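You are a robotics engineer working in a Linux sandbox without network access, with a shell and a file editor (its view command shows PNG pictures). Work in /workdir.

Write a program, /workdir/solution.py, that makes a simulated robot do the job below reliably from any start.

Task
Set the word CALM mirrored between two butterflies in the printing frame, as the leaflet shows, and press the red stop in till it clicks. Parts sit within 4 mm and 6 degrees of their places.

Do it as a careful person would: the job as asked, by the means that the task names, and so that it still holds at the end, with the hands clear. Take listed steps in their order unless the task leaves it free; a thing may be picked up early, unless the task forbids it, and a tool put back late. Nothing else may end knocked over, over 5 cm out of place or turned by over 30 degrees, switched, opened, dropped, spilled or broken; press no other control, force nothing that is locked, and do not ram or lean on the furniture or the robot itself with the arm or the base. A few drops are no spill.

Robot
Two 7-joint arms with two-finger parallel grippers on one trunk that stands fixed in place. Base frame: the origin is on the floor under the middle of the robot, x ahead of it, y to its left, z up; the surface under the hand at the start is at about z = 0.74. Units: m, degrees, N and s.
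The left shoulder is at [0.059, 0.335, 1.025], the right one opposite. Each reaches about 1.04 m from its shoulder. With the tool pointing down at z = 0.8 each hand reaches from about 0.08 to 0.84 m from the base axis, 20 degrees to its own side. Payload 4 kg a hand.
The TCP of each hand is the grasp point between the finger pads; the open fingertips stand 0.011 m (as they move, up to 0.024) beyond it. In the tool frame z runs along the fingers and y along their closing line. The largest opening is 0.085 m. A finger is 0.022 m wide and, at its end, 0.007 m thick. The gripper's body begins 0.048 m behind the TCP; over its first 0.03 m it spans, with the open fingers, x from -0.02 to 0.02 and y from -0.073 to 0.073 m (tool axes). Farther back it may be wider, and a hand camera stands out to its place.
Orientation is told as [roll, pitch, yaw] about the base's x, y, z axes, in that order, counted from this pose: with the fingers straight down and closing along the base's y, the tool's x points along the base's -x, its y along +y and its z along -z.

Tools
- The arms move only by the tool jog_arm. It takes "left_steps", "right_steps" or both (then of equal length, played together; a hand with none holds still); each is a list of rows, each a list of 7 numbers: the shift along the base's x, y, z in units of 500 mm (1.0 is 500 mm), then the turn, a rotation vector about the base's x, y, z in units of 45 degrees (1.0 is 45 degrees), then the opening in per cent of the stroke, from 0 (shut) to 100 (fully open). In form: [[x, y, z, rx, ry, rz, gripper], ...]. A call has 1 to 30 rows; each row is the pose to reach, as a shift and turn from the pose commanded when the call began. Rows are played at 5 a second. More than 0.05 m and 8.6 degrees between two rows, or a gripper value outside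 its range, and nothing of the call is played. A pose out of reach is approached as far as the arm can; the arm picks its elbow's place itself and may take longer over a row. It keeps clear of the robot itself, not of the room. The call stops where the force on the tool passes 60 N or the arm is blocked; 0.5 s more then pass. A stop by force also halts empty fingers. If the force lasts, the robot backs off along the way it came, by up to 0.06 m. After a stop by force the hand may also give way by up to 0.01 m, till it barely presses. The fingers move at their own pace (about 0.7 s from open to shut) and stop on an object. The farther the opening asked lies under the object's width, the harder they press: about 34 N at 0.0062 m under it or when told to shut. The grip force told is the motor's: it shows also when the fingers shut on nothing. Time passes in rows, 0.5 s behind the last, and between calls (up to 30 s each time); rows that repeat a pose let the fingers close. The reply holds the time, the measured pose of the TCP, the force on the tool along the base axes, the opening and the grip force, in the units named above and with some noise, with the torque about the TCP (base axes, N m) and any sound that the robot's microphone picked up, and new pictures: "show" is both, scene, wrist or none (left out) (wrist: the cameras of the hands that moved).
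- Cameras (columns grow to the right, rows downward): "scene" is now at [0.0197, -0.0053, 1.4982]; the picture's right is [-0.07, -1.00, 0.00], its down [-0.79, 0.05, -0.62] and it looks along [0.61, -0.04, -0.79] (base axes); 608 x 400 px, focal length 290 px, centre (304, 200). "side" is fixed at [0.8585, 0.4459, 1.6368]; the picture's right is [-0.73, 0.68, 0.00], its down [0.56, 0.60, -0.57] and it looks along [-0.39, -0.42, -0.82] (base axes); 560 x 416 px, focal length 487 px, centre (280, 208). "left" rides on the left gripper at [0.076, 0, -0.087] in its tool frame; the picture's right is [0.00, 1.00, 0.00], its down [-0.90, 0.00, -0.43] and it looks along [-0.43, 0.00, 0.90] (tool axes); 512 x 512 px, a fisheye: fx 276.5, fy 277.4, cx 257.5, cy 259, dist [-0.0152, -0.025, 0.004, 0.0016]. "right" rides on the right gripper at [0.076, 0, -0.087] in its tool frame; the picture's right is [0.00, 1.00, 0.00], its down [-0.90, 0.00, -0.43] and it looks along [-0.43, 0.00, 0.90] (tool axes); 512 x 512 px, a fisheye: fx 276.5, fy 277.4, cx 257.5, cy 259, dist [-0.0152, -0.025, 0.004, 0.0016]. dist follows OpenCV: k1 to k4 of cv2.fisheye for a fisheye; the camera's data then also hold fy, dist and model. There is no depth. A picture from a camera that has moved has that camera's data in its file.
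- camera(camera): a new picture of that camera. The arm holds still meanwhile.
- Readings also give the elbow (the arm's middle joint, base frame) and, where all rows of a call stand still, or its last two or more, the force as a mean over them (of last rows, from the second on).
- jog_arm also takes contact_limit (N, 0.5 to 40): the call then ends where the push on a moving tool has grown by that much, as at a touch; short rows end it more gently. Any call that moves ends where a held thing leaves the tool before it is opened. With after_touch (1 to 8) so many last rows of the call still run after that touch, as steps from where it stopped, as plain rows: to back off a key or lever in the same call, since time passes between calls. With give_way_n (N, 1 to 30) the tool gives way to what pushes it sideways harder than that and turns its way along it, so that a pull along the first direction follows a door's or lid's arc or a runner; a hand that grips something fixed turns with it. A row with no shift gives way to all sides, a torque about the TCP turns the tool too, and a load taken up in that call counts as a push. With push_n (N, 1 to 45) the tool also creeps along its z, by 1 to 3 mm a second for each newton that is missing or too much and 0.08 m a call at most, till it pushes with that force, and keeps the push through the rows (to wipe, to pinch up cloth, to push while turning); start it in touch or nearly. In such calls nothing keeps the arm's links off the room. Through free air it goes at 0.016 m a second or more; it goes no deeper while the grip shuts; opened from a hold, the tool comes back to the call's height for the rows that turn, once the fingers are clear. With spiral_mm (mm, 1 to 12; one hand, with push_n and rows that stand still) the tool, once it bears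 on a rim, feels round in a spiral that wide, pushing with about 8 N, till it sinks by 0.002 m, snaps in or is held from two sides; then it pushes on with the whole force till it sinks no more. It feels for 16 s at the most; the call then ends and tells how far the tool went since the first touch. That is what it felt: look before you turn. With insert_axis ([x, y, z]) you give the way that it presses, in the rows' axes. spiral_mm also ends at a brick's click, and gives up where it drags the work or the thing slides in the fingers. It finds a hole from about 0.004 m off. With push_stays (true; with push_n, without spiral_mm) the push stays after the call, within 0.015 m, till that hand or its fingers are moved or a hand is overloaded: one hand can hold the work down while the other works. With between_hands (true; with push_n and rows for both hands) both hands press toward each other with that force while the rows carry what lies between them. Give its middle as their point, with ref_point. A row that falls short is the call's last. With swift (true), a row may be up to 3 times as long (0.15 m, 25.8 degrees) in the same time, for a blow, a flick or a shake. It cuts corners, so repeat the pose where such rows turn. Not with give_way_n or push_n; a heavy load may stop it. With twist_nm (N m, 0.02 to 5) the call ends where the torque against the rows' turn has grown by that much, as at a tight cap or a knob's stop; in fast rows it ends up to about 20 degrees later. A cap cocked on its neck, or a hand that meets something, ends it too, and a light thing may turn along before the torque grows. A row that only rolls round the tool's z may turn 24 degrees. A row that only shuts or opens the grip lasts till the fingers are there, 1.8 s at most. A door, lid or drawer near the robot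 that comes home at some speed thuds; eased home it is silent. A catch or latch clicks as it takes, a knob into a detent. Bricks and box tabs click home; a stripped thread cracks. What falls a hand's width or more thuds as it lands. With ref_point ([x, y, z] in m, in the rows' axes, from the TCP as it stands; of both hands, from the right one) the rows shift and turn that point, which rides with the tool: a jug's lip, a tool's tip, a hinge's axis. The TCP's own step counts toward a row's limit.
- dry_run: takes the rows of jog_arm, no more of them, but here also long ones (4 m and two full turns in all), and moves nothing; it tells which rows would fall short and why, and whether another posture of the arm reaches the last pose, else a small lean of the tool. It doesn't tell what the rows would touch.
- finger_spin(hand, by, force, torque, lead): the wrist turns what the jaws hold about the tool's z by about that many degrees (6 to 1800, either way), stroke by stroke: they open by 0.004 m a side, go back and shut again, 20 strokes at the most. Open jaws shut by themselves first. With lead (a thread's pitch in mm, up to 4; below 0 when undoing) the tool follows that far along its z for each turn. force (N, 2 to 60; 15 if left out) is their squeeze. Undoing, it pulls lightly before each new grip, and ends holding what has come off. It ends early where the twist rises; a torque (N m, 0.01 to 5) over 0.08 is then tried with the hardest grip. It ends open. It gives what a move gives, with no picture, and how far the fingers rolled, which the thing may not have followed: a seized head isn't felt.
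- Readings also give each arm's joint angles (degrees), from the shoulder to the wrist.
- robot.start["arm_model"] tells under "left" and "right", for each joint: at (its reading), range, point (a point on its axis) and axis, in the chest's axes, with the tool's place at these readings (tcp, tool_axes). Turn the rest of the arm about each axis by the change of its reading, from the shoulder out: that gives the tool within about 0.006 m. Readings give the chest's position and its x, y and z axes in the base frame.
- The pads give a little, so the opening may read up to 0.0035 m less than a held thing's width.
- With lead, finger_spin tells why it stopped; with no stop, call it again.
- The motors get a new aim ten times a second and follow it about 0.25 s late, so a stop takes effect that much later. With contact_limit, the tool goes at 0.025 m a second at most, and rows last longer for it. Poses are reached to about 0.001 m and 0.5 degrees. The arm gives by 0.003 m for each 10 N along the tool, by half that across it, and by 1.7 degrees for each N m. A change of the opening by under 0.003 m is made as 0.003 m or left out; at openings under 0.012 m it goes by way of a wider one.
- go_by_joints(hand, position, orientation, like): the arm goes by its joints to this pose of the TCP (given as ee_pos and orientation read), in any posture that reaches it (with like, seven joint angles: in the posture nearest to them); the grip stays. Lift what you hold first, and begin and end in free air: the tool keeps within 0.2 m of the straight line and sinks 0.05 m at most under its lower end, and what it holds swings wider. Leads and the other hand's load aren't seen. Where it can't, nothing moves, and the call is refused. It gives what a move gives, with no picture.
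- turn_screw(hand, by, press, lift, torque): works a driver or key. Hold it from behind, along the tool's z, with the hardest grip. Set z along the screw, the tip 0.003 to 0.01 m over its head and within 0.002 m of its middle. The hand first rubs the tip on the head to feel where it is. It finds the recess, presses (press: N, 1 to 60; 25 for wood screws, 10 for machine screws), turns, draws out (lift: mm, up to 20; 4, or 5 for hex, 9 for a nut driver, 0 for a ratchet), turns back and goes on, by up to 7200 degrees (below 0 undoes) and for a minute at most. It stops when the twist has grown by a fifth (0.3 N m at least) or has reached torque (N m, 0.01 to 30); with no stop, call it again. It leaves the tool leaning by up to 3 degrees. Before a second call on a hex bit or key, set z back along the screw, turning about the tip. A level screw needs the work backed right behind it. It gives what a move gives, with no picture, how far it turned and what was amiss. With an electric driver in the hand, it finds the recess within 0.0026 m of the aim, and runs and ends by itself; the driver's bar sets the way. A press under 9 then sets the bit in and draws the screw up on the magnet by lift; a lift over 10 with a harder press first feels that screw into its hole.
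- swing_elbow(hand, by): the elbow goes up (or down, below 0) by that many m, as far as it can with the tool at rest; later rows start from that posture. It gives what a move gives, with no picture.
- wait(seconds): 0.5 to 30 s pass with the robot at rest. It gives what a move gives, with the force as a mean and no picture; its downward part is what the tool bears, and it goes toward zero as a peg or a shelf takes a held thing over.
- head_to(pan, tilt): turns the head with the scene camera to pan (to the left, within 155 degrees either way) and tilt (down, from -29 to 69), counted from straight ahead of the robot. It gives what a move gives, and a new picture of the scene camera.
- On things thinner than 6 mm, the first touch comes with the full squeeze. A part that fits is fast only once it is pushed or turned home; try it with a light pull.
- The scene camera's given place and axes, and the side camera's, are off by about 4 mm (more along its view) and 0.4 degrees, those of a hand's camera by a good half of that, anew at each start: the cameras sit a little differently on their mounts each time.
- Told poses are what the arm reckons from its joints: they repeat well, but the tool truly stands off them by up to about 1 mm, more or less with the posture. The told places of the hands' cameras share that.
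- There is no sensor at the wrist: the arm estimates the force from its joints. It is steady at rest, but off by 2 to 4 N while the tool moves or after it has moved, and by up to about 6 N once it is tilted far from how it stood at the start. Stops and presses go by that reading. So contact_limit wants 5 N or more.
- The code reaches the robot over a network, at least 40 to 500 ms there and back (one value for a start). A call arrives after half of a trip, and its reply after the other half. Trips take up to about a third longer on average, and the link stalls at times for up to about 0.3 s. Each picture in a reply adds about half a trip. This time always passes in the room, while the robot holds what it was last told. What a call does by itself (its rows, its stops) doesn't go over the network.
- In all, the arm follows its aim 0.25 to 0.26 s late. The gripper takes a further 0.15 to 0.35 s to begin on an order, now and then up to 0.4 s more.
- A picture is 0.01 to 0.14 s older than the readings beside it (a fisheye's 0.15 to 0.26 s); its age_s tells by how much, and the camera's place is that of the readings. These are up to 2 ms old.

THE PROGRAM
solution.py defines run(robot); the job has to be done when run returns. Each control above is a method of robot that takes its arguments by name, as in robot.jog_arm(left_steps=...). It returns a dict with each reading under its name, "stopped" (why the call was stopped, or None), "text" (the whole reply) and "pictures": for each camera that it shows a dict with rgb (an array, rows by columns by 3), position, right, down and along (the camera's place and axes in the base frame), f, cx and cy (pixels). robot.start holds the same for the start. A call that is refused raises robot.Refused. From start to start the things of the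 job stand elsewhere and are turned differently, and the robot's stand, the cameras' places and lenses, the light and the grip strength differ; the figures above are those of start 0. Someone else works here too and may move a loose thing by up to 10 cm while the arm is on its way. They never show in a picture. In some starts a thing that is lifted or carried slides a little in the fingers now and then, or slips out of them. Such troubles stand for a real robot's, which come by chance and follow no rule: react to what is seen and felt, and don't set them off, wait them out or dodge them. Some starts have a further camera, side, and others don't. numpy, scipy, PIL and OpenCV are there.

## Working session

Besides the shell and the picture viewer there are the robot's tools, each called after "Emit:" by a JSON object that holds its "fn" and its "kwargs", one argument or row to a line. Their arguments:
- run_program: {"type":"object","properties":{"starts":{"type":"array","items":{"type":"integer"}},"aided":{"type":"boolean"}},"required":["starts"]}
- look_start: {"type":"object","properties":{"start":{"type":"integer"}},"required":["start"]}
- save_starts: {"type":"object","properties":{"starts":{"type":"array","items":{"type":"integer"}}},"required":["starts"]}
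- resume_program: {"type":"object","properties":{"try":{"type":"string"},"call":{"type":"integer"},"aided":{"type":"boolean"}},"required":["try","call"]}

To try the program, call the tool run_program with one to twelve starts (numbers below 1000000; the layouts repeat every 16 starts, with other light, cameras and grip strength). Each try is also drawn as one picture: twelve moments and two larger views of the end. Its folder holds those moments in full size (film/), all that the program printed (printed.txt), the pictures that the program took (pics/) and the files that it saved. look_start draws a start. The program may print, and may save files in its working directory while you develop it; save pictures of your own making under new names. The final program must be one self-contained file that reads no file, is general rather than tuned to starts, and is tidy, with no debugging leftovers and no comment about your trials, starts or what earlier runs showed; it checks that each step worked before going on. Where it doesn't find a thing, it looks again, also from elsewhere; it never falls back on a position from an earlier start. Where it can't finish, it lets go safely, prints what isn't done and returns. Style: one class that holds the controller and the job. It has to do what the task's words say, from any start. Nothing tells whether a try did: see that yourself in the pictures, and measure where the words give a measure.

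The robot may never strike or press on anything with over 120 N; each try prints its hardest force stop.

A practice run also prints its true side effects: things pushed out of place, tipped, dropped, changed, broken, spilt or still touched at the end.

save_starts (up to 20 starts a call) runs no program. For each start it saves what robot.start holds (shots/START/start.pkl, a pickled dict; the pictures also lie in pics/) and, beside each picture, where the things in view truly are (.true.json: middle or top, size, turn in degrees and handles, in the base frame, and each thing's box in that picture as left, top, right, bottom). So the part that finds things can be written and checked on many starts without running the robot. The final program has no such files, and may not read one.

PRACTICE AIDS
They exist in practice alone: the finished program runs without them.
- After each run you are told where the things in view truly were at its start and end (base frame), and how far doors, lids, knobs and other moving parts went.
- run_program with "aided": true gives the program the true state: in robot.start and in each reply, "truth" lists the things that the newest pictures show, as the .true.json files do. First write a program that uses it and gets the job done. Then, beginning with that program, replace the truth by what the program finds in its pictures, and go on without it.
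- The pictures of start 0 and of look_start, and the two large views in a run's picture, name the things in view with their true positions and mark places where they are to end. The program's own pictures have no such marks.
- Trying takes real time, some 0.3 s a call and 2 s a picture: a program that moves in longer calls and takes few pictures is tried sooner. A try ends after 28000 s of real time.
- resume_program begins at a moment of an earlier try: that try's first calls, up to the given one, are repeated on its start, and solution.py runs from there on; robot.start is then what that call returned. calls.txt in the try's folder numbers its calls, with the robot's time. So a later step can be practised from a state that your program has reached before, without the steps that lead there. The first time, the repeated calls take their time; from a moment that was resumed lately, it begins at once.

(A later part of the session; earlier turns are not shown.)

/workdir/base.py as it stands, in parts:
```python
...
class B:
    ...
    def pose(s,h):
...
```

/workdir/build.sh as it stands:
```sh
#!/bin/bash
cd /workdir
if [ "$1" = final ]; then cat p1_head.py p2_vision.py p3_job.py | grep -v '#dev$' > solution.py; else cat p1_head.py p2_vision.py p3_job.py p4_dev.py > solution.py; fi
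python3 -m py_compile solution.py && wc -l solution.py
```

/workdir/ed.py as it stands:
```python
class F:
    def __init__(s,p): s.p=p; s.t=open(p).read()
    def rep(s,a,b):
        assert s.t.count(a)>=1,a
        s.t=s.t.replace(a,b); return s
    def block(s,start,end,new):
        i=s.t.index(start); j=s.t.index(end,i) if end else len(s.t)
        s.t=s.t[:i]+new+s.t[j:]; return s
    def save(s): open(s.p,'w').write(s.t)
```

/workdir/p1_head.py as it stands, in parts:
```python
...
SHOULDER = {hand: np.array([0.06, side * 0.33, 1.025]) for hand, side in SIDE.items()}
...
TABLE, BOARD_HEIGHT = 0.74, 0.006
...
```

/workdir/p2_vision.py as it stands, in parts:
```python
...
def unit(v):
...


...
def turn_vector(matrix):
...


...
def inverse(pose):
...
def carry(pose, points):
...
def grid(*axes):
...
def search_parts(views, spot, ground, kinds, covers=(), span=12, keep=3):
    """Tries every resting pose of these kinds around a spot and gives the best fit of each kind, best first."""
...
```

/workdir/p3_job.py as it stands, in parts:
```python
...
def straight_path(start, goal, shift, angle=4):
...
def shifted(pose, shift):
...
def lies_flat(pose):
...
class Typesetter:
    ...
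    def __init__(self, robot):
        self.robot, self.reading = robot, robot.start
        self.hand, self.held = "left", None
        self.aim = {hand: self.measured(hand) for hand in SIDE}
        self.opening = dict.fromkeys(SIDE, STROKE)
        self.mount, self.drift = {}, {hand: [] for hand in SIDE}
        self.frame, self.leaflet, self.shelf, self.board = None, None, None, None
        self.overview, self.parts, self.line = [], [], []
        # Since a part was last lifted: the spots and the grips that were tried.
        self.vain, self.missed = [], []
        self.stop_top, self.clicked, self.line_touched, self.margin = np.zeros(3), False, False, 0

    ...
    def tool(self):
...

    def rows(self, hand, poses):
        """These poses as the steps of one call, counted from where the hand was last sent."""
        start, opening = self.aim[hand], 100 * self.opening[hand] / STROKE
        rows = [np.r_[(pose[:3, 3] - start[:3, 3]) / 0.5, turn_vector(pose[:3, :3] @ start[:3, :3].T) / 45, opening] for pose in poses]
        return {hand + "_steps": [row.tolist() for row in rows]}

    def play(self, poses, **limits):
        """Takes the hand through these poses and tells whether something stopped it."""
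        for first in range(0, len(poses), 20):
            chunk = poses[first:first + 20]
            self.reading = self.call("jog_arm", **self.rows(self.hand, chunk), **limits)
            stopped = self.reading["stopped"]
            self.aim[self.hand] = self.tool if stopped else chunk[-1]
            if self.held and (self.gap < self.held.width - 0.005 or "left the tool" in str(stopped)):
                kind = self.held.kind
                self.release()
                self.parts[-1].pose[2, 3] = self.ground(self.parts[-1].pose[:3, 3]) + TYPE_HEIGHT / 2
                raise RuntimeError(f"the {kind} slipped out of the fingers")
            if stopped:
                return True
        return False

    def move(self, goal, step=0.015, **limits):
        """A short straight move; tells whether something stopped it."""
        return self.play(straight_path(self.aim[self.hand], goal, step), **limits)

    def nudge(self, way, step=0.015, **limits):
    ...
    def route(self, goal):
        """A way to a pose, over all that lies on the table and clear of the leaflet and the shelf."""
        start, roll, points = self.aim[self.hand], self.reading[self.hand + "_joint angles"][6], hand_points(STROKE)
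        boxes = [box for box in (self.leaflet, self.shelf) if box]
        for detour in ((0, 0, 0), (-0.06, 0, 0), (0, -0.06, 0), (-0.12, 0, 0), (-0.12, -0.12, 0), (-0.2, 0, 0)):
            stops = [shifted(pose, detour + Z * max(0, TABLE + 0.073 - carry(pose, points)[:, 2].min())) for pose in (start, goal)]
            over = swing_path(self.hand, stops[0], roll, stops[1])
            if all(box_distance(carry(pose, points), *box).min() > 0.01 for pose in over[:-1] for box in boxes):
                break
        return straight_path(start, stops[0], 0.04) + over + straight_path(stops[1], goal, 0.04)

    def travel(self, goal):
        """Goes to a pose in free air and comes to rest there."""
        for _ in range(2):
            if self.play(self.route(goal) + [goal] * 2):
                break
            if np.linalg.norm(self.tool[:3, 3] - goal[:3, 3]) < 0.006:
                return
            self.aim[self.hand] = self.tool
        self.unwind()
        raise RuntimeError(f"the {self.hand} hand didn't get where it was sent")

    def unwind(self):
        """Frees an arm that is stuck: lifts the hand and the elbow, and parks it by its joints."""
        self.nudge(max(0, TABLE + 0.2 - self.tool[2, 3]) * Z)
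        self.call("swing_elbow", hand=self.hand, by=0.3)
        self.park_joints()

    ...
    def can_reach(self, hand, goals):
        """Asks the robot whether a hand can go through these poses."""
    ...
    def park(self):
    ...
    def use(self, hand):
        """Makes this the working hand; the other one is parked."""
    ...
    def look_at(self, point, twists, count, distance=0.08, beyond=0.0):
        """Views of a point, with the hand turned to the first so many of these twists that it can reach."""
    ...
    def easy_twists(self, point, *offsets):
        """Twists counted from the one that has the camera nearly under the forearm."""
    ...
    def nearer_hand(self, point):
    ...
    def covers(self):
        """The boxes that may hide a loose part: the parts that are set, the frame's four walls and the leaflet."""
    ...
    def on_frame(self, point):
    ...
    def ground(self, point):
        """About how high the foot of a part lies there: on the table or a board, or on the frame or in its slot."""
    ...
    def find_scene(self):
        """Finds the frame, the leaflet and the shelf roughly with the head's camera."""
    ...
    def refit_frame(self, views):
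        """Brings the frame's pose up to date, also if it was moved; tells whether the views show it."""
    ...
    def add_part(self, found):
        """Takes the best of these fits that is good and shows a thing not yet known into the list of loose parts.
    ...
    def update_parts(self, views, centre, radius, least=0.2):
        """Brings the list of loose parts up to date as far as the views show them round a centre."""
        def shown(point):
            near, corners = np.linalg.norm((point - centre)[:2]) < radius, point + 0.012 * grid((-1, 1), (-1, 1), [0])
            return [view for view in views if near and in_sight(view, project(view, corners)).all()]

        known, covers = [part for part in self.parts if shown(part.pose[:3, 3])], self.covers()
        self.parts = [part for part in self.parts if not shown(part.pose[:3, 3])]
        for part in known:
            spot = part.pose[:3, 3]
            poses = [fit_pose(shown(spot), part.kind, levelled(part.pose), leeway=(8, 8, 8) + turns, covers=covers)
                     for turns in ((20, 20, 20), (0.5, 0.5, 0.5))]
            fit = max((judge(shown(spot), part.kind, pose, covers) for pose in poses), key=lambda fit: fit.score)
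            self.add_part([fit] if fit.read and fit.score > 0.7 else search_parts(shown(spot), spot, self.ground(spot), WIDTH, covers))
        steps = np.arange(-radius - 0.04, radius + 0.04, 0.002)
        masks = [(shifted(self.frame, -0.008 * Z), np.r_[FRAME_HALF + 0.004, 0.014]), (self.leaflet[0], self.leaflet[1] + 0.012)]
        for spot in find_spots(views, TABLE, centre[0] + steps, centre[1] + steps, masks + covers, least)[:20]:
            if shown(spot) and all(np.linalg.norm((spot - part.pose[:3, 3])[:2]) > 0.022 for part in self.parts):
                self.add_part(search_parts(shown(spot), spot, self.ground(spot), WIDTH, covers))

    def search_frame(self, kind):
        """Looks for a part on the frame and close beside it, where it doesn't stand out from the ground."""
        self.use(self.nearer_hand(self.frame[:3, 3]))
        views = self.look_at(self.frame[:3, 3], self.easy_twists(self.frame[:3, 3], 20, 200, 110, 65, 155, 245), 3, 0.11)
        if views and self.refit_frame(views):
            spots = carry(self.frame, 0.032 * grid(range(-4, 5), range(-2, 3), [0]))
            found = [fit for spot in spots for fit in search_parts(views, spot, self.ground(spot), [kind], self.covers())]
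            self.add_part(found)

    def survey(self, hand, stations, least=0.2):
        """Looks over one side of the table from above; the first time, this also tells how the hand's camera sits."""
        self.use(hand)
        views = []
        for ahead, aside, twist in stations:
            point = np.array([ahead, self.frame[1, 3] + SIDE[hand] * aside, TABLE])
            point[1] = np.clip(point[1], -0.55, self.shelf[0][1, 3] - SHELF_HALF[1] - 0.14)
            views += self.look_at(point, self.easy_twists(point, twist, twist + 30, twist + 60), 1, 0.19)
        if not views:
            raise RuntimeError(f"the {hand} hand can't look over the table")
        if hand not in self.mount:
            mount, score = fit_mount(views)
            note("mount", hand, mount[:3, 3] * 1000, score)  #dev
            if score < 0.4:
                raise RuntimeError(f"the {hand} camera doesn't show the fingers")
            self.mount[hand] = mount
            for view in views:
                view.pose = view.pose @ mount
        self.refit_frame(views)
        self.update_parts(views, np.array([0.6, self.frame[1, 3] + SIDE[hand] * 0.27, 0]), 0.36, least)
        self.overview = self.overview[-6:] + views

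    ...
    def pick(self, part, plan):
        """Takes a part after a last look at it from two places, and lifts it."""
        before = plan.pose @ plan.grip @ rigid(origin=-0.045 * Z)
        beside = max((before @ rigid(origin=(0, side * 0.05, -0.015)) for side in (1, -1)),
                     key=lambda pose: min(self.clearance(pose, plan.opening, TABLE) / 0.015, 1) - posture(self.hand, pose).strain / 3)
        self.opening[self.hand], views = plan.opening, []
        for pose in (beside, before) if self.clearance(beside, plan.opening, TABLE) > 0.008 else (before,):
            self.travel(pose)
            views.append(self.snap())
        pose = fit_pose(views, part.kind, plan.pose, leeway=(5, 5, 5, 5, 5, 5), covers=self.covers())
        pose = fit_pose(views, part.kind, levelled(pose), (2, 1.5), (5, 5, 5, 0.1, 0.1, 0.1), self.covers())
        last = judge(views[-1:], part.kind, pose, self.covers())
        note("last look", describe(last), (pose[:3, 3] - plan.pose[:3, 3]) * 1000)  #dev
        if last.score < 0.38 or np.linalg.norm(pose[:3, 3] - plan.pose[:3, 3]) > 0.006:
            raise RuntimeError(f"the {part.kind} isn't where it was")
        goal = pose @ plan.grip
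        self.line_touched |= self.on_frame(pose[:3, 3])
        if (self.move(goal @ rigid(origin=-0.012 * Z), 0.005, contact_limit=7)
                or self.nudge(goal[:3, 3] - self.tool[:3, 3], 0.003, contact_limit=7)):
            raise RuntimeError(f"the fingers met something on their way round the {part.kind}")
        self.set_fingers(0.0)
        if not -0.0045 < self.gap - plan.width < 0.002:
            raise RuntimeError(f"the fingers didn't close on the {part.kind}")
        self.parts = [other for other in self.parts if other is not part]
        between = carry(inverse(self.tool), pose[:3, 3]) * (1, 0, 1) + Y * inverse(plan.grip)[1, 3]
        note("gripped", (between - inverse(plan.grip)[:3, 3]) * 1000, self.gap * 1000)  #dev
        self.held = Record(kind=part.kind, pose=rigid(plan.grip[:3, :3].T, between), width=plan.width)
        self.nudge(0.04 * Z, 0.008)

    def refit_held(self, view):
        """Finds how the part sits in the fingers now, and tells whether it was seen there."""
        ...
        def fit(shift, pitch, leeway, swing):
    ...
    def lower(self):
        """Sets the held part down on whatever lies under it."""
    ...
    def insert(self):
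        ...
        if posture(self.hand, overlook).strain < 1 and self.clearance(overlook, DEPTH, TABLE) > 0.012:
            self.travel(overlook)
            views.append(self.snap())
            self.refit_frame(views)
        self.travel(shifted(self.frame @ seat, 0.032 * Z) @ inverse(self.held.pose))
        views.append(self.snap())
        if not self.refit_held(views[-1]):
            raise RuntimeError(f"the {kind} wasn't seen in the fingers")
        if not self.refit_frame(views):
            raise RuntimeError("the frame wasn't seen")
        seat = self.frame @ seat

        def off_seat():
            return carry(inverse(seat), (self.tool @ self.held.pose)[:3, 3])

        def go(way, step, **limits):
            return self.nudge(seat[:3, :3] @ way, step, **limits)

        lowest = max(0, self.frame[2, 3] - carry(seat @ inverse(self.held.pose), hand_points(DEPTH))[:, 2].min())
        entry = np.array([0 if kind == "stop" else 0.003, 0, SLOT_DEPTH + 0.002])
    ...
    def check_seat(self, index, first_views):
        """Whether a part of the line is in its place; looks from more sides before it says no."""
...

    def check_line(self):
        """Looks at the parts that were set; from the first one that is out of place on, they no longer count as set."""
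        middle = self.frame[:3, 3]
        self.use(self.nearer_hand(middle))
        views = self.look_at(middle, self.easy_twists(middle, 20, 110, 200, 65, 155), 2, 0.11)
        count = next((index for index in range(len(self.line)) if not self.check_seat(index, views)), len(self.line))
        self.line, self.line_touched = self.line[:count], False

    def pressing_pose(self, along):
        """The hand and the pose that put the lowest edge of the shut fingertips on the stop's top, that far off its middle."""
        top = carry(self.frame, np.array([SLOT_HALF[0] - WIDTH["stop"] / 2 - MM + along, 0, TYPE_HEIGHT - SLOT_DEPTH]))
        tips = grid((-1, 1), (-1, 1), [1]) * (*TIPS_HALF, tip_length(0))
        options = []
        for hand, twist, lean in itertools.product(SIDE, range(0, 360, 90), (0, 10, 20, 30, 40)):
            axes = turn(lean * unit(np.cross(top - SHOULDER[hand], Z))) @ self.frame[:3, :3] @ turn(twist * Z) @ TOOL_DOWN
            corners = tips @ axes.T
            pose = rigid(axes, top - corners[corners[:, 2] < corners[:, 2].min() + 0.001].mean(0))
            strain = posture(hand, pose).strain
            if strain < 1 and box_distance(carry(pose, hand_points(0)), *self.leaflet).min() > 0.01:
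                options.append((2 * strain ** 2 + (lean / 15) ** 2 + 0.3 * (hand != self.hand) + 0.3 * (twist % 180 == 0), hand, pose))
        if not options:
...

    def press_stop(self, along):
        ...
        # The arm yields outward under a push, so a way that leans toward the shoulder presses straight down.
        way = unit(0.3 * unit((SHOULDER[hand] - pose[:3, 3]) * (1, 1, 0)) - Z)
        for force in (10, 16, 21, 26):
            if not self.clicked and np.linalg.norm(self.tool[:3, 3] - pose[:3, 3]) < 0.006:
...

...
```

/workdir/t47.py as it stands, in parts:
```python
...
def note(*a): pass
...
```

View /workdir/v/a.png

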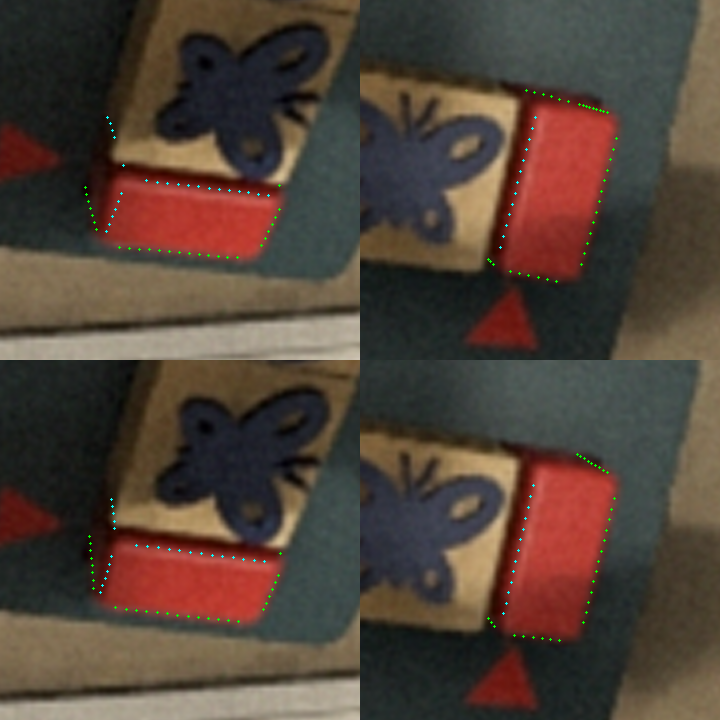

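```bash
cd /workdir; python3 - <<'E'
from ed import F
f=F('p3_job.py')
f.rep('''        """Takes the hand through these poses and tells whether something stopped it."""''','''        """Takes the hand through these poses and tells whether it was stopped or fell short."""''')
f.rep("""            stopped = self.reading["stopped"]
            self.aim""","""            off = inverse(chunk[-1]) @ self.tool
            if not self.reading["stopped"] and (np.linalg.norm(off[:3, 3]) > 0.002 or np.linalg.norm(turn_vector(off[:3, :3])) > 1.5): note("OFF", off[:3, 3] * 1000, turn_vector(off[:3, :3]), limits)  #dev
            short = np.linalg.norm(off[:3, 3]) > 0.006 or np.linalg.norm(turn_vector(off[:3, :3])) > 4
            stopped = self.reading["stopped"] or short
            self.aim""")
f.rep('''        """A short straight move; tells whether something stopped it."""''','''        """A short straight move; tells whether it was stopped or fell short."""''')
f.rep('''        """A way to a pose, over all that lies on the table and clear of the leaflet and the shelf."""''',
'''        """The legs of a way to a pose: up if need be, then over all on the table, clear of the leaflet and the shelf."""''')
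f.rep("""        return straight_path(start, stops[0], 0.04) + over + straight_path(stops[1], goal, 0.04)
""","""        up, on = straight_path(start, stops[0], 0.04), over + straight_path(stops[1], goal, 0.04) + [goal] * 2
        return [up, on] if stops[0][2, 3] - start[2, 3] > 0.02 else [up + on]
""")
f.rep("""            if self.play(self.route(goal) + [goal] * 2):
                break
            if np.linalg.norm(self.tool[:3, 3] - goal[:3, 3]) < 0.006:
                return
            self.aim[self.hand] = self.tool
""","""            if not any(self.play(leg) for leg in self.route(goal)):
                return
            if self.reading["stopped"]:
                break
""")
f.rep("""        self.nudge(max(0, TABLE + 0.2 - self.tool[2, 3]) * Z)
""","""        self.nudge(max(0, TABLE + 0.2 - self.tool[2, 3]) * (Z + 0.3 * self.inward()))
""")
f.rep("""    def rows(self, hand, poses):""","""    def inward(self):
        \"\"\"The level direction from the working hand to its shoulder.\"\"\"
        return unit((SHOULDER[self.hand] - self.tool[:3, 3]) * (1, 1, 0))

    def rows(self, hand, poses):""")
f.rep("""        way = unit(0.3 * unit((SHOULDER[hand] - pose[:3, 3]) * (1, 1, 0)) - Z)
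""","""        way = unit(0.3 * self.inward() - Z)
""")
f.rep("""for pose in poses), key=lambda fit: fit.score)
            self.add_part""","""for pose in poses),
                      key=lambda fit: fit.score + 0.06 * lies_flat(fit.pose))
            self.add_part""")
f.rep("""        goal = pose @ plan.grip
        self.line_touched |= self.on_frame(pose[:3, 3])
""","""        goal = pose @ plan.grip
        if not self.can_reach(self.hand, [goal, shifted(goal, 0.045 * Z)]):
            raise RuntimeError(f"the {self.hand} arm couldn't lift the {part.kind} with this grip")
        self.in_doubt |= self.on_frame(pose[:3, 3])
""")
f.rep("""        self.nudge(0.04 * Z, 0.008)

    def refit_held""","""        if self.nudge(0.04 * Z, 0.008):
            self.lower()
            raise RuntimeError(f"the {part.kind} didn't come up")

    def refit_held""")
f.rep("""        if not self.refit_frame(views):
            raise RuntimeError("the frame wasn't seen")
""","""        if not self.refit_frame(views):
            self.in_doubt = True
            raise RuntimeError("the frame wasn't seen")
""")
f.block("    def check_line(self):","    def pressing_pose",'''    def check_line(self):
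        """Looks at the parts that were set; from the first one that is out of place on, they no longer count as set."""
        views = self.view_frame(2)
        count = next((index for index in range(len(self.line)) if not self.check_seat(index, views)), len(self.line))
        self.line, self.in_doubt = self.line[:count], False

''')
f.block("    def search_frame(self, kind):","    def survey",'''    def view_frame(self, count):
        """Close views of the frame; if it isn't where it was, the head's camera seeks it anew."""
        for _ in range(2):
            middle = self.frame[:3, 3]
            self.use(self.nearer_hand(middle))
            views = self.look_at(middle, self.easy_twists(middle, 20, 110, 200, 65, 155, 245), count, 0.11)
            if views and self.refit_frame(views):
                return views
            self.park()
            self.find_scene()
        raise RuntimeError("the frame wasn't seen")

    def search_frame(self, kind):
        """Looks for a part on the frame and close beside it, where it doesn't stand out from the ground."""
        views = self.view_frame(3)
        spots = carry(self.frame, 0.032 * grid(range(-4, 5), range(-2, 3), [0]))
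        self.add_part([fit for spot in spots for fit in search_parts(views, spot, self.ground(spot), [kind], self.covers())])

''')
f.rep("line_touched","in_doubt")
f.rep("""        self.stop_top, self.clicked, self.in_doubt, self.margin = np.zeros(3), False, False, 0
""","""        self.stop_top, self.clicked, self.margin = np.zeros(3), False, 0
        # Whether the frame and its line need another look before the next step.
        self.in_doubt = False
""")
f.save()
E
./build.sh; grep -n "def unit" -A4 p2_vision.py; grep -n "def turn_vector" -A6 p2_vision.py
```

```text
1539 solution.py
5:def unit(v):
6-    return v / (np.linalg.norm(v, axis=-1, keepdims=True) + 1e-12)
7-
8-
9-def turn(vector):
14:def turn_vector(matrix):
15-    return np.degrees(cv2.Rodrigues(np.ascontiguousarray(matrix))[0].ravel())
16-
17-
18-def rigid(axes=np.eye(3), origin=(0, 0, 0)):
19-    """A pose as a 4 x 4 matrix."""
20-    pose = np.eye(4)
```

Emit:
{"fn": "run_program", "kwargs": {
  "starts": [191,207,223,195,197,200,192,193,194,199,203,205],
  "aided": false
}}

```text
start 191: the program ran to its end; ended at 707 s after 375 calls; force stops 0; side effects: none; picture: runs/032_start191/film.png
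truly, at the start (base frame, m): printing frame middle [0.708, -0.005, 0.75], turned -12.0 degrees; butterfly ornament middle [0.653, 0.241, 0.758], turned -37.0 degrees; letter m block middle [0.747, 0.337, 0.758], turned 67.0 degrees; letter l block middle [0.625, -0.205, 0.758], turned -133.0 degrees; letter a block middle [0.749, 0.216, 0.758], turned -97.0 degrees; letter c block middle [0.776, -0.217, 0.758], turned -40.0 degrees; butterfly ornament middle [0.574, -0.326, 0.758], turned -156.0 degrees; end stop middle [0.577, -0.403, 0.748], turned -19.0 degrees; type board middle [0.666, 0.288, 0.743], turned -108.0 degrees; sorts board middle [0.693, -0.301, 0.743], turned -105.0 degrees
truly, at the end (base frame, m): printing frame middle [0.708, -0.005, 0.75], turned -12.0 degrees; butterfly ornament middle [0.632, 0.011, 0.762], turned -12.0 degrees; letter m block middle [0.664, 0.004, 0.762], turned -12.0 degrees; letter l block middle [0.689, -0.001, 0.762], turned -12.0 degrees; letter a block middle [0.712, -0.006, 0.762], turned -12.0 degrees; letter c block middle [0.737, -0.011, 0.762], turned -12.0 degrees; butterfly ornament middle [0.766, -0.017, 0.762], turned -12.0 degrees; end stop middle [0.792, -0.023, 0.762], turned -13.0 degrees; type board middle [0.666, 0.288, 0.743], turned -108.0 degrees; sorts board middle [0.693, -0.301, 0.743], turned -105.0 degrees; letter e block middle [0.72, 0.292, 0.758], turned -113.0 degrees; letter p block middle [0.74, -0.339, 0.758], turned -101.0 degrees
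Trying again: the butterfly slipped out of the fingers.
Trying again: the M slipped out of the fingers.
Trying again: the L slipped out of the fingers.
Trying again: the A isn't where it was.
The line is set and the stop has clicked.
time [706.5, 375] cpu 61

start 207: the program ran to its end; ended at 607 s after 323 calls; force stops 0; side effects: none; picture: runs/032_start207/film.png
truly, at the start (base frame, m): printing frame middle [0.708, -0.005, 0.75], turned -12.0 degrees; butterfly ornament middle [0.653, 0.241, 0.758], turned -37.0 degrees; letter m block middle [0.747, 0.336, 0.758], turned 67.0 degrees; letter l block middle [0.625, -0.205, 0.758], turned -133.0 degrees; letter a block middle [0.749, 0.216, 0.758], turned -97.0 degrees; letter c block middle [0.776, -0.217, 0.758], turned -40.0 degrees; butterfly ornament middle [0.574, -0.326, 0.758], turned -156.0 degrees; end stop middle [0.577, -0.403, 0.748], turned -19.0 degrees; type board middle [0.666, 0.288, 0.743], turned -108.0 degrees; letter e block middle [0.72, 0.292, 0.758], turned -113.0 degrees; sorts board middle [0.693, -0.301, 0.743], turned -105.0 degrees; letter p block middle [0.739, -0.34, 0.758], turned -101.0 degrees
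truly, at the end (base frame, m): printing frame middle [0.707, -0.005, 0.75], turned -12.0 degrees; butterfly ornament middle [0.632, 0.011, 0.762], turned -12.0 degrees; letter m block middle [0.664, 0.004, 0.762], turned -12.0 degrees; letter l block middle [0.689, -0.001, 0.762], turned -12.0 degrees; letter a block middle [0.712, -0.006, 0.762], turned -12.0 degrees; letter c block middle [0.737, -0.011, 0.762], turned -12.0 degrees; butterfly ornament middle [0.765, -0.017, 0.762], turned -12.0 degrees; end stop middle [0.791, -0.023, 0.762], turned 168.0 degrees; type board middle [0.666, 0.288, 0.743], turned -108.0 degrees; sorts board middle [0.693, -0.301, 0.743], turned -105.0 degrees; letter e block middle [0.72, 0.292, 0.758], turned -113.0 degrees; letter p block middle [0.739, -0.34, 0.758], turned -101.0 degrees
Trying again: the C slipped out of the fingers.
The line is set and the stop has clicked.
time [606.6, 323] cpu 57

start 223: the program ran to its end; ended at 538 s after 308 calls; force stops 0; side effects: none; picture: runs/032_start223/film.png
truly, at the start (base frame, m): printing frame middle [0.708, -0.005, 0.75], turned -12.0 degrees; butterfly ornament middle [0.653, 0.241, 0.758], turned -37.0 degrees; letter m block middle [0.747, 0.337, 0.758], turned 67.0 degrees; letter l block middle [0.625, -0.205, 0.758], turned -133.0 degrees; letter a block middle [0.749, 0.216, 0.758], turned -97.0 degrees; letter c block middle [0.776, -0.217, 0.758], turned -40.0 degrees; butterfly ornament middle [0.574, -0.326, 0.758], turned -156.0 degrees; end stop middle [0.577, -0.403, 0.748], turned -19.0 degrees; sorts board middle [0.693, -0.301, 0.743], turned -105.0 degrees; type board middle [0.666, 0.288, 0.743], turned -108.0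 degrees; letter e block middle [0.72, 0.292, 0.758], turned -113.0 degrees; letter p block middle [0.74, -0.339, 0.758], turned -101.0 degrees
truly, at the end (base frame, m): printing frame middle [0.707, -0.005, 0.75], turned -12.0 degrees; butterfly ornament middle [0.632, 0.012, 0.762], turned -12.0 degrees; letter m block middle [0.664, 0.005, 0.762], turned -12.0 degrees; letter l block middle [0.689, -0.001, 0.762], turned -12.0 degrees; letter a block middle [0.712, -0.006, 0.762], turned -12.0 degrees; letter c block middle [0.737, -0.011, 0.762], turned -12.0 degrees; butterfly ornament middle [0.765, -0.017, 0.762], turned -12.0 degrees; end stop middle [0.791, -0.023, 0.762], turned -12.0 degrees; type board middle [0.666, 0.288, 0.743], turned -108.0 degrees; sorts board middle [0.693, -0.301, 0.743], turned -105.0 degrees; letter e block middle [0.72, 0.292, 0.758], turned -113.0 degrees; letter p block middle [0.74, -0.339, 0.758], turned -101.0 degrees
The line is set and the stop has clicked.
time [537.6, 308] cpu 50

start 195: the program ran to its end; ended at 509 s after 283 calls; force stops 0; side effects: none; picture: runs/032_start195/film.png
truly, at the start (base frame, m): printing frame middle [0.657, 0.018, 0.75], turned -2.0 degrees; butterfly ornament middle [0.619, 0.201, 0.758], turned 56.0 degrees; letter m block middle [0.652, 0.359, 0.758], turned -103.0 degrees; letter l block middle [0.76, -0.27, 0.758], turned 166.0 degrees; letter a block middle [0.712, 0.166, 0.758], turned 103.0 degrees; letter c block middle [0.59, -0.379, 0.758], turned -34.0 degrees; butterfly ornament middle [0.583, -0.253, 0.758], turned 12.0 degrees; end stop middle [0.631, -0.44, 0.757], turned -89.0 degrees; type board middle [0.697, 0.25, 0.743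], turned -95.0 degrees; letter e block middle [0.748, 0.265, 0.758], turned -100.0 degrees
truly, at the end (base frame, m): printing frame middle [0.657, 0.018, 0.75], turned -2.0 degrees; butterfly ornament middle [0.58, 0.021, 0.762], turned -2.0 degrees; letter m block middle [0.612, 0.02, 0.762], turned -2.0 degrees; letter l block middle [0.638, 0.019, 0.762], turned -2.0 degrees; letter a block middle [0.661, 0.018, 0.762], turned -2.0 degrees; letter c block middle [0.687, 0.018, 0.762], turned -2.0 degrees; butterfly ornament middle [0.716, 0.017, 0.762], turned -2.0 degrees; end stop middle [0.743, 0.016, 0.762], turned 178.0 degrees; sorts board middle [0.679, -0.358, 0.743], turned -89.0 degrees; type board middle [0.697, 0.25, 0.743], turned -95.0 degrees; letter p block middle [0.735, -0.382, 0.758], turned -85.0 degrees
Trying again: the frame wasn't seen.
The line is set and the stop has clicked.
time [509.2, 283] cpu 55

start 197: the program ran to its end; ended at 916 s after 494 calls; force stops 0; side effects: none; picture: runs/032_start197/film.png
truly, at the start (base frame, m): printing frame middle [0.705, -0.173, 0.75], turned 27.0 degrees; butterfly ornament middle [0.605, 0.123, 0.758], turned -84.0 degrees; letter m block middle [0.699, 0.18, 0.758], turned 156.0 degrees; letter l block middle [0.767, -0.526, 0.758], turned 139.0 degrees; letter a block middle [0.593, 0.202, 0.758], turned -130.0 degrees; letter c block middle [0.675, -0.481, 0.758], turned 8.0 degrees; butterfly ornament middle [0.627, -0.437, 0.758], turned -166.0 degrees; end stop middle [0.653, -0.58, 0.754], turned -55.0 degrees; type board middle [0.667, 0.111, 0.743], turned -97.0 degrees; letter e block middle [0.72, 0.125, 0.758], turned -102.0 degrees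; sorts board middle [0.687, -0.458, 0.743], turned -71.0 degrees
truly, at the end (base frame, m): printing frame middle [0.704, -0.174, 0.75], turned 27.0 degrees; butterfly ornament middle [0.757, -0.147, 0.762], turned 27.0 degrees; letter m block middle [0.664, -0.194, 0.762], turned 27.0 degrees; letter l block middle [0.687, -0.182, 0.762], turned 27.0 degrees; letter a block middle [0.708, -0.172, 0.762], turned 27.0 degrees; letter c block middle [0.731, -0.16, 0.762], turned 27.0 degrees; butterfly ornament middle [0.635, -0.208, 0.762], turned 27.0 degrees; end stop middle [0.781, -0.135, 0.762], turned -153.0 degrees; sorts board middle [0.687, -0.458, 0.743], turned -71.0 degrees
Trying again: no hand can take the L.
Trying again: the A slipped out of the fingers.
Trying again: the butterfly slipped out of the fingers.
Trying again: the stop slipped out of the fingers.
Trying again: the stop doesn't click this way up.
The line is set and the stop has clicked.
time [915.8, 494] cpu 102

start 200: the program ran to its end; ended at 905 s after 510 calls; force stops 0; side effects: none; picture: runs/032_start200/film.png
truly, at the start (base frame, m): printing frame middle [0.655, -0.08, 0.75], turned -136.0 degrees; butterfly ornament middle [0.679, 0.166, 0.758], turned -156.0 degrees; letter m block middle [0.574, 0.39, 0.757], turned 45.0 degrees; letter l block middle [0.523, -0.379, 0.755], turned 34.0 degrees; letter a block middle [0.638, 0.395, 0.755], turned 99.0 degrees; letter c block middle [0.544, -0.308, 0.758], turned 107.0 degrees; butterfly ornament middle [0.717, -0.312, 0.758], turned 170.0 degrees; end stop middle [0.633, -0.41, 0.754], turned 22.0 degrees; type board middle [0.629, 0.272, 0.743], turned -94.0 degrees; letter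 e block middle [0.68, 0.288, 0.758], turned -99.0 degrees; sorts board middle [0.644, -0.331, 0.743], turned -91.0 degrees
truly, at the end (base frame, m): printing frame middle [0.655, -0.08, 0.75], turned -136.0 degrees; butterfly ornament middle [0.71, -0.025, 0.762], turned -136.0 degrees; letter m block middle [0.687, -0.048, 0.762], turned -136.0 degrees; letter l block middle [0.669, -0.066, 0.762], turned -136.0 degrees; letter a block middle [0.652, -0.083, 0.762], turned -136.0 degrees; letter c block middle [0.634, -0.101, 0.762], turned -136.0 degrees; butterfly ornament middle [0.613, -0.12, 0.762], turned -136.0 degrees; end stop middle [0.593, -0.14, 0.762], turned -136.0 degrees; type board middle [0.629, 0.272, 0.743], turned -94.0 degrees; sorts board middle [0.644, -0.331, 0.743], turned -91.0 degrees; letter e block middle [0.68, 0.288, 0.758], turned -99.0 degrees; letter p block middle [0.699, -0.357, 0.758], turned -87.0 degrees
Trying again: the stop doesn't click this way up.
The line is set and the stop has clicked.
time [904.5, 510] cpu 76

start 192: the program ran to its end; ended at 1085 s after 520 calls; force stops 0; side effects: none; picture: runs/032_start192/film.png
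truly, at the start (base frame, m): printing frame middle [0.607, -0.094, 0.75], turned 155.0 degrees; butterfly ornament middle [0.694, 0.245, 0.757], turned -172.0 degrees; letter m block middle [0.507, 0.182, 0.758], turned 4.0 degrees; letter l block middle [0.556, -0.24, 0.758], turned -32.0 degrees; letter a block middle [0.551, 0.385, 0.757], turned 3.0 degrees; letter c block middle [0.485, -0.283, 0.758], turned -1.0 degrees; butterfly ornament middle [0.602, -0.433, 0.758], turned -114.0 degrees; end stop middle [0.531, -0.431, 0.754], turned 57.0 degrees; type board middle [0.581, 0.267, 0.743], turned -96.0 degrees; letter e block middle [0.633, 0.281, 0.758], turned -101.0 degrees; sorts board middle [0.589, -0.34, 0.743], turned -93.0 degrees; letter p block middle [0.642, -0.368, 0.758], turned -89.0 degrees
truly, at the end (base frame, m): printing frame middle [0.607, -0.094, 0.75], turned 155.0 degrees; butterfly ornament middle [0.677, -0.127, 0.762], turned 155.0 degrees; letter m block middle [0.449, -0.003, 0.752], turned -34.0 degrees; letter l block middle [0.556, -0.24, 0.758], turned -32.0 degrees; letter a block middle [0.551, 0.385, 0.757], turned 3.0 degrees; letter c block middle [0.485, -0.283, 0.758], turned -1.0 degrees; butterfly ornament middle [0.624, -0.102, 0.762], turned 155.0 degrees; end stop middle [0.531, -0.431, 0.754], turned 62.0 degrees; sorts board middle [0.589, -0.34, 0.743], turned -93.0 degrees; type board middle [0.581, 0.267, 0.743], turned -96.0 degrees; letter p block middle [0.642, -0.368, 0.758], turned -89.0 degrees; letter e block middle [0.633, 0.281, 0.758], turned -101.0 degrees
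Trying again: the butterfly slipped out of the fingers.
Trying again: the M met something over the slot.
Trying again: the M met something over the slot.
Trying again: the M met something over the slot.
Trying again: the M met something over the slot.
Trying again: the M met something over the slot.
Trying again: the M met something over the slot.
Trying again: the M met something over the slot.
Trying again: the M met something over the slot.
Trying again: the M slipped out of the fingers.
Trying again: the M met something over the slot.
Trying again: the M met something over the slot.
Trying again: the M met something over the slot.
Trying again: the M met something over the slot.
Trying again: the M met something over the slot.
Trying again: the M met something over the slot.
Not done: the M couldn't be set. Not known to be set: M, L, A, C, butterfly, stop.
While clearing the hands: the M slipped out of the fingers.
time [1084.8, 520] cpu 71

start 193: the program ran to its end; ended at 515 s after 285 calls; force stops 0; side effects: none; picture: runs/032_start193/film.png
truly, at the start (base frame, m): printing frame middle [0.674, -0.058, 0.75], turned 131.0 degrees; butterfly ornament middle [0.755, 0.246, 0.752], turned 83.0 degrees; letter m block middle [0.599, 0.344, 0.752], turned 155.0 degrees; letter l block middle [0.573, -0.399, 0.758], turned 117.0 degrees; letter a block middle [0.522, 0.247, 0.758], turned 100.0 degrees; letter c block middle [0.748, -0.367, 0.756], turned 136.0 degrees; butterfly ornament middle [0.523, -0.453, 0.756], turned 79.0 degrees; end stop middle [0.652, -0.47, 0.754], turned -97.0 degrees; sorts board middle [0.631, -0.354, 0.743], turned -101.0 degrees; letter p block middle [0.68, -0.389, 0.758], turned -97.0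 degrees; type board middle [0.613, 0.2, 0.743], turned -95.0 degrees; letter e block middle [0.665, 0.216, 0.758], turned -100.0 degrees
truly, at the end (base frame, m): printing frame middle [0.674, -0.058, 0.75], turned 131.0 degrees; butterfly ornament middle [0.725, -0.116, 0.762], turned 131.0 degrees; letter m block middle [0.703, -0.092, 0.762], turned 131.0 degrees; letter l block middle [0.687, -0.073, 0.762], turned 131.0 degrees; letter a block middle [0.671, -0.055, 0.762], turned 131.0 degrees; letter c block middle [0.654, -0.036, 0.762], turned 131.0 degrees; butterfly ornament middle [0.635, -0.014, 0.762], turned 131.0 degrees; end stop middle [0.617, 0.006, 0.762], turned -49.0 degrees; sorts board middle [0.631, -0.354, 0.743], turned -101.0 degrees; type board middle [0.613, 0.2, 0.743], turned -95.0 degrees; letter p block middle [0.68, -0.389, 0.758], turned -97.0 degrees; letter e block middle [0.665, 0.216, 0.758], turned -100.0 degrees
The line is set and the stop has clicked.
time [515.1, 285] cpu 55

start 194: the program ran to its end; ended at 821 s after 427 calls; force stops 0; side effects: none; picture: runs/032_start194/film.png
truly, at the start (base frame, m): printing frame middle [0.602, -0.124, 0.75], turned -10.0 degrees; butterfly ornament middle [0.602, 0.159, 0.758], turned -146.0 degrees; letter m block middle [0.635, 0.253, 0.758], turned -118.0 degrees; letter l block middle [0.478, -0.446, 0.758], turned 100.0 degrees; letter a block middle [0.495, 0.138, 0.758], turned -99.0 degrees; letter c block middle [0.501, -0.329, 0.758], turned 46.0 degrees; butterfly ornament middle [0.712, -0.365, 0.752], turned 87.0 degrees; end stop middle [0.548, -0.489, 0.754], turned -69.0 degrees; type board middle [0.574, 0.203, 0.743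], turned -116.0 degrees; letter e block middle [0.628, 0.199, 0.758], turned -121.0 degrees; sorts board middle [0.569, -0.428, 0.743], turned -94.0 degrees; letter p block middle [0.622, -0.457, 0.758], turned -90.0 degrees
truly, at the end (base frame, m): printing frame middle [0.601, -0.124, 0.75], turned -10.0 degrees; butterfly ornament middle [0.659, -0.134, 0.762], turned -10.0 degrees; letter m block middle [0.557, -0.116, 0.762], turned -10.0 degrees; letter l block middle [0.583, -0.121, 0.762], turned -10.0 degrees; letter a block middle [0.606, -0.125, 0.762], turned -10.0 degrees; letter c block middle [0.631, -0.129, 0.762], turned -10.0 degrees; butterfly ornament middle [0.525, -0.111, 0.762], turned -10.0 degrees; end stop middle [0.686, -0.138, 0.762], turned -10.0 degrees; sorts board middle [0.569, -0.428, 0.743], turned -94.0 degrees; letter p block middle [0.622, -0.457, 0.758], turned -90.0 degrees; type board middle [0.574, 0.203, 0.743], turned -116.0 degrees; letter e block middle [0.628, 0.199, 0.758], turned -121.0 degrees
Trying again: the butterfly isn't where it was.
Trying again: the stop doesn't click this way up.
The line is set and the stop has clicked.
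time [821.3, 427] cpu 66

start 199: the program ran to its end; ended at 574 s after 297 calls; force stops 0; side effects: none; picture: runs/032_start199/film.png
truly, at the start (base frame, m): printing frame middle [0.601, -0.011, 0.75], turned -72.0 degrees; butterfly ornament middle [0.601, 0.379, 0.758], turned 32.0 degrees; letter m block middle [0.657, 0.208, 0.758], turned -108.0 degrees; letter l block middle [0.543, -0.337, 0.758], turned -60.0 degrees; letter a block middle [0.473, 0.2, 0.754], turned 6.0 degrees; letter c block middle [0.64, -0.224, 0.758], turned 111.0 degrees; butterfly ornament middle [0.504, -0.414, 0.756], turned 116.0 degrees; end stop middle [0.605, -0.44, 0.754], turned -92.0 degrees; type board middle [0.591, 0.281, 0.743], turned -86.0 degrees; letter e block middle [0.639, 0.305, 0.758], turned -91.0 degrees; sorts board middle [0.617, -0.335, 0.743], turned -86.0 degrees; letter p block middle [0.674, -0.356, 0.758], turned -82.0 degrees; wood type leaflet middle [0.847, 0.051, 0.873], turned -85.0 degrees
truly, at the end (base frame, m): printing frame middle [0.681, -0.064, 0.75], turned -78.0 degrees; butterfly ornament middle [0.665, 0.012, 0.762], turned -78.0 degrees; letter m block middle [0.672, -0.02, 0.762], turned -78.0 degrees; letter l block middle [0.677, -0.045, 0.762], turned -78.0 degrees; letter a block middle [0.682, -0.068, 0.762], turned -78.0 degrees; letter c block middle [0.688, -0.093, 0.762], turned -78.0 degrees; butterfly ornament middle [0.694, -0.121, 0.762], turned -78.0 degrees; end stop middle [0.7, -0.148, 0.762], turned 102.0 degrees; type board middle [0.591, 0.281, 0.743], turned -86.0 degrees; sorts board middle [0.617, -0.335, 0.743], turned -86.0 degrees; letter e block middle [0.639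, 0.305, 0.758], turned -91.0 degrees; letter p block middle [0.674, -0.356, 0.758], turned -82.0 degrees
Trying again: the butterfly slipped out of the fingers.
The line is set and the stop has clicked.
time [573.8, 297] cpu 65

start 203: the program ran to its end; ended at 556 s after 306 calls; force stops 0; side effects: none; picture: runs/032_start203/film.png
truly, at the start (base frame, m): printing frame middle [0.604, 0.007, 0.75], turned 68.0 degrees; butterfly ornament middle [0.63, 0.266, 0.758], turned -88.0 degrees; letter m block middle [0.699, 0.191, 0.756], turned -25.0 degrees; letter l block middle [0.669, -0.407, 0.756], turned -141.0 degrees; letter a block middle [0.496, 0.23, 0.758], turned -159.0 degrees; letter c block middle [0.559, -0.368, 0.758], turned 7.0 degrees; butterfly ornament middle [0.587, -0.265, 0.758], turned -47.0 degrees; end stop middle [0.512, -0.406, 0.754], turned -136.0 degrees; type board middle [0.573, 0.285, 0.743], turned -86.0 degrees; letter e block middle [0.621, 0.308, 0.758], turned -91.0 degrees; sorts board middle [0.561, -0.36, 0.743], turned -119.0 degrees; letter p block middle [0.597, -0.408, 0.758], turned -115.0 degrees
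truly, at the end (base frame, m): printing frame middle [0.604, 0.007, 0.75], turned 68.0 degrees; butterfly ornament middle [0.627, 0.061, 0.762], turned 68.0 degrees; letter m block middle [0.587, -0.034, 0.762], turned 68.0 degrees; letter l block middle [0.596, -0.01, 0.762], turned 68.0 degrees; letter a block middle [0.606, 0.011, 0.762], turned 68.0 degrees; letter c block middle [0.615, 0.035, 0.762], turned 68.0 degrees; butterfly ornament middle [0.575, -0.064, 0.762], turned 68.0 degrees; end stop middle [0.636, 0.087, 0.762], turned -112.0 degrees; sorts board middle [0.561, -0.36, 0.743], turned -119.0 degrees; letter p block middle [0.597, -0.408, 0.758], turned -115.0 degrees; type board middle [0.573, 0.285, 0.743], turned -86.0 degrees; letter e block middle [0.621, 0.308, 0.758], turned -91.0 degrees
Trying again: the C slipped out of the fingers.
Trying again: the stop slipped out of the fingers.
The line is set and the stop has clicked.
time [556.0, 306] cpu 64

start 205: the program ran to its end; ended at 469 s after 275 calls; force stops 0; side effects: none; picture: runs/032_start205/film.png
truly, at the start (base frame, m): printing frame middle [0.609, -0.038, 0.75], turned -111.0 degrees; butterfly ornament middle [0.676, 0.178, 0.758], turned -114.0 degrees; letter m block middle [0.624, 0.26, 0.758], turned 53.0 degrees; letter l block middle [0.551, -0.339, 0.758], turned -7.0 degrees; letter a block middle [0.614, 0.352, 0.758], turned 100.0 degrees; letter c block middle [0.641, -0.355, 0.758], turned -68.0 degrees; butterfly ornament middle [0.545, -0.218, 0.758], turned 104.0 degrees; end stop middle [0.605, -0.432, 0.751], turned -116.0 degrees; type board middle [0.641, 0.271, 0.743], turned -85.0 degrees; letter e block middle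 [0.689, 0.295, 0.758], turned -90.0 degrees; sorts board middle [0.64, -0.308, 0.743], turned -91.0 degrees; letter p block middle [0.694, -0.335, 0.758], turned -87.0 degrees; wood type leaflet middle [0.884, -0.114, 0.873], turned -94.0 degrees
truly, at the end (base frame, m): printing frame middle [0.61, -0.038, 0.75], turned -111.0 degrees; butterfly ornament middle [0.637, 0.034, 0.762], turned -111.0 degrees; letter m block middle [0.625, 0.004, 0.762], turned -111.0 degrees; letter l block middle [0.616, -0.02, 0.762], turned -111.0 degrees; letter a block middle [0.608, -0.042, 0.762], turned -111.0 degrees; letter c block middle [0.599, -0.066, 0.762], turned -111.0 degrees; butterfly ornament middle [0.589, -0.093, 0.762], turned -111.0 degrees; end stop middle [0.579, -0.118, 0.762], turned -110.0 degrees; sorts board middle [0.64, -0.308, 0.743], turned -91.0 degrees; type board middle [0.641, 0.271, 0.743], turned -85.0 degrees; letter p block middle [0.694, -0.335, 0.758], turned -87.0 degrees; letter e block middle [0.689, 0.295, 0.758], turned -90.0 degrees
The line is set and the stop has clicked.
time [469.1, 275] cpu 43
```

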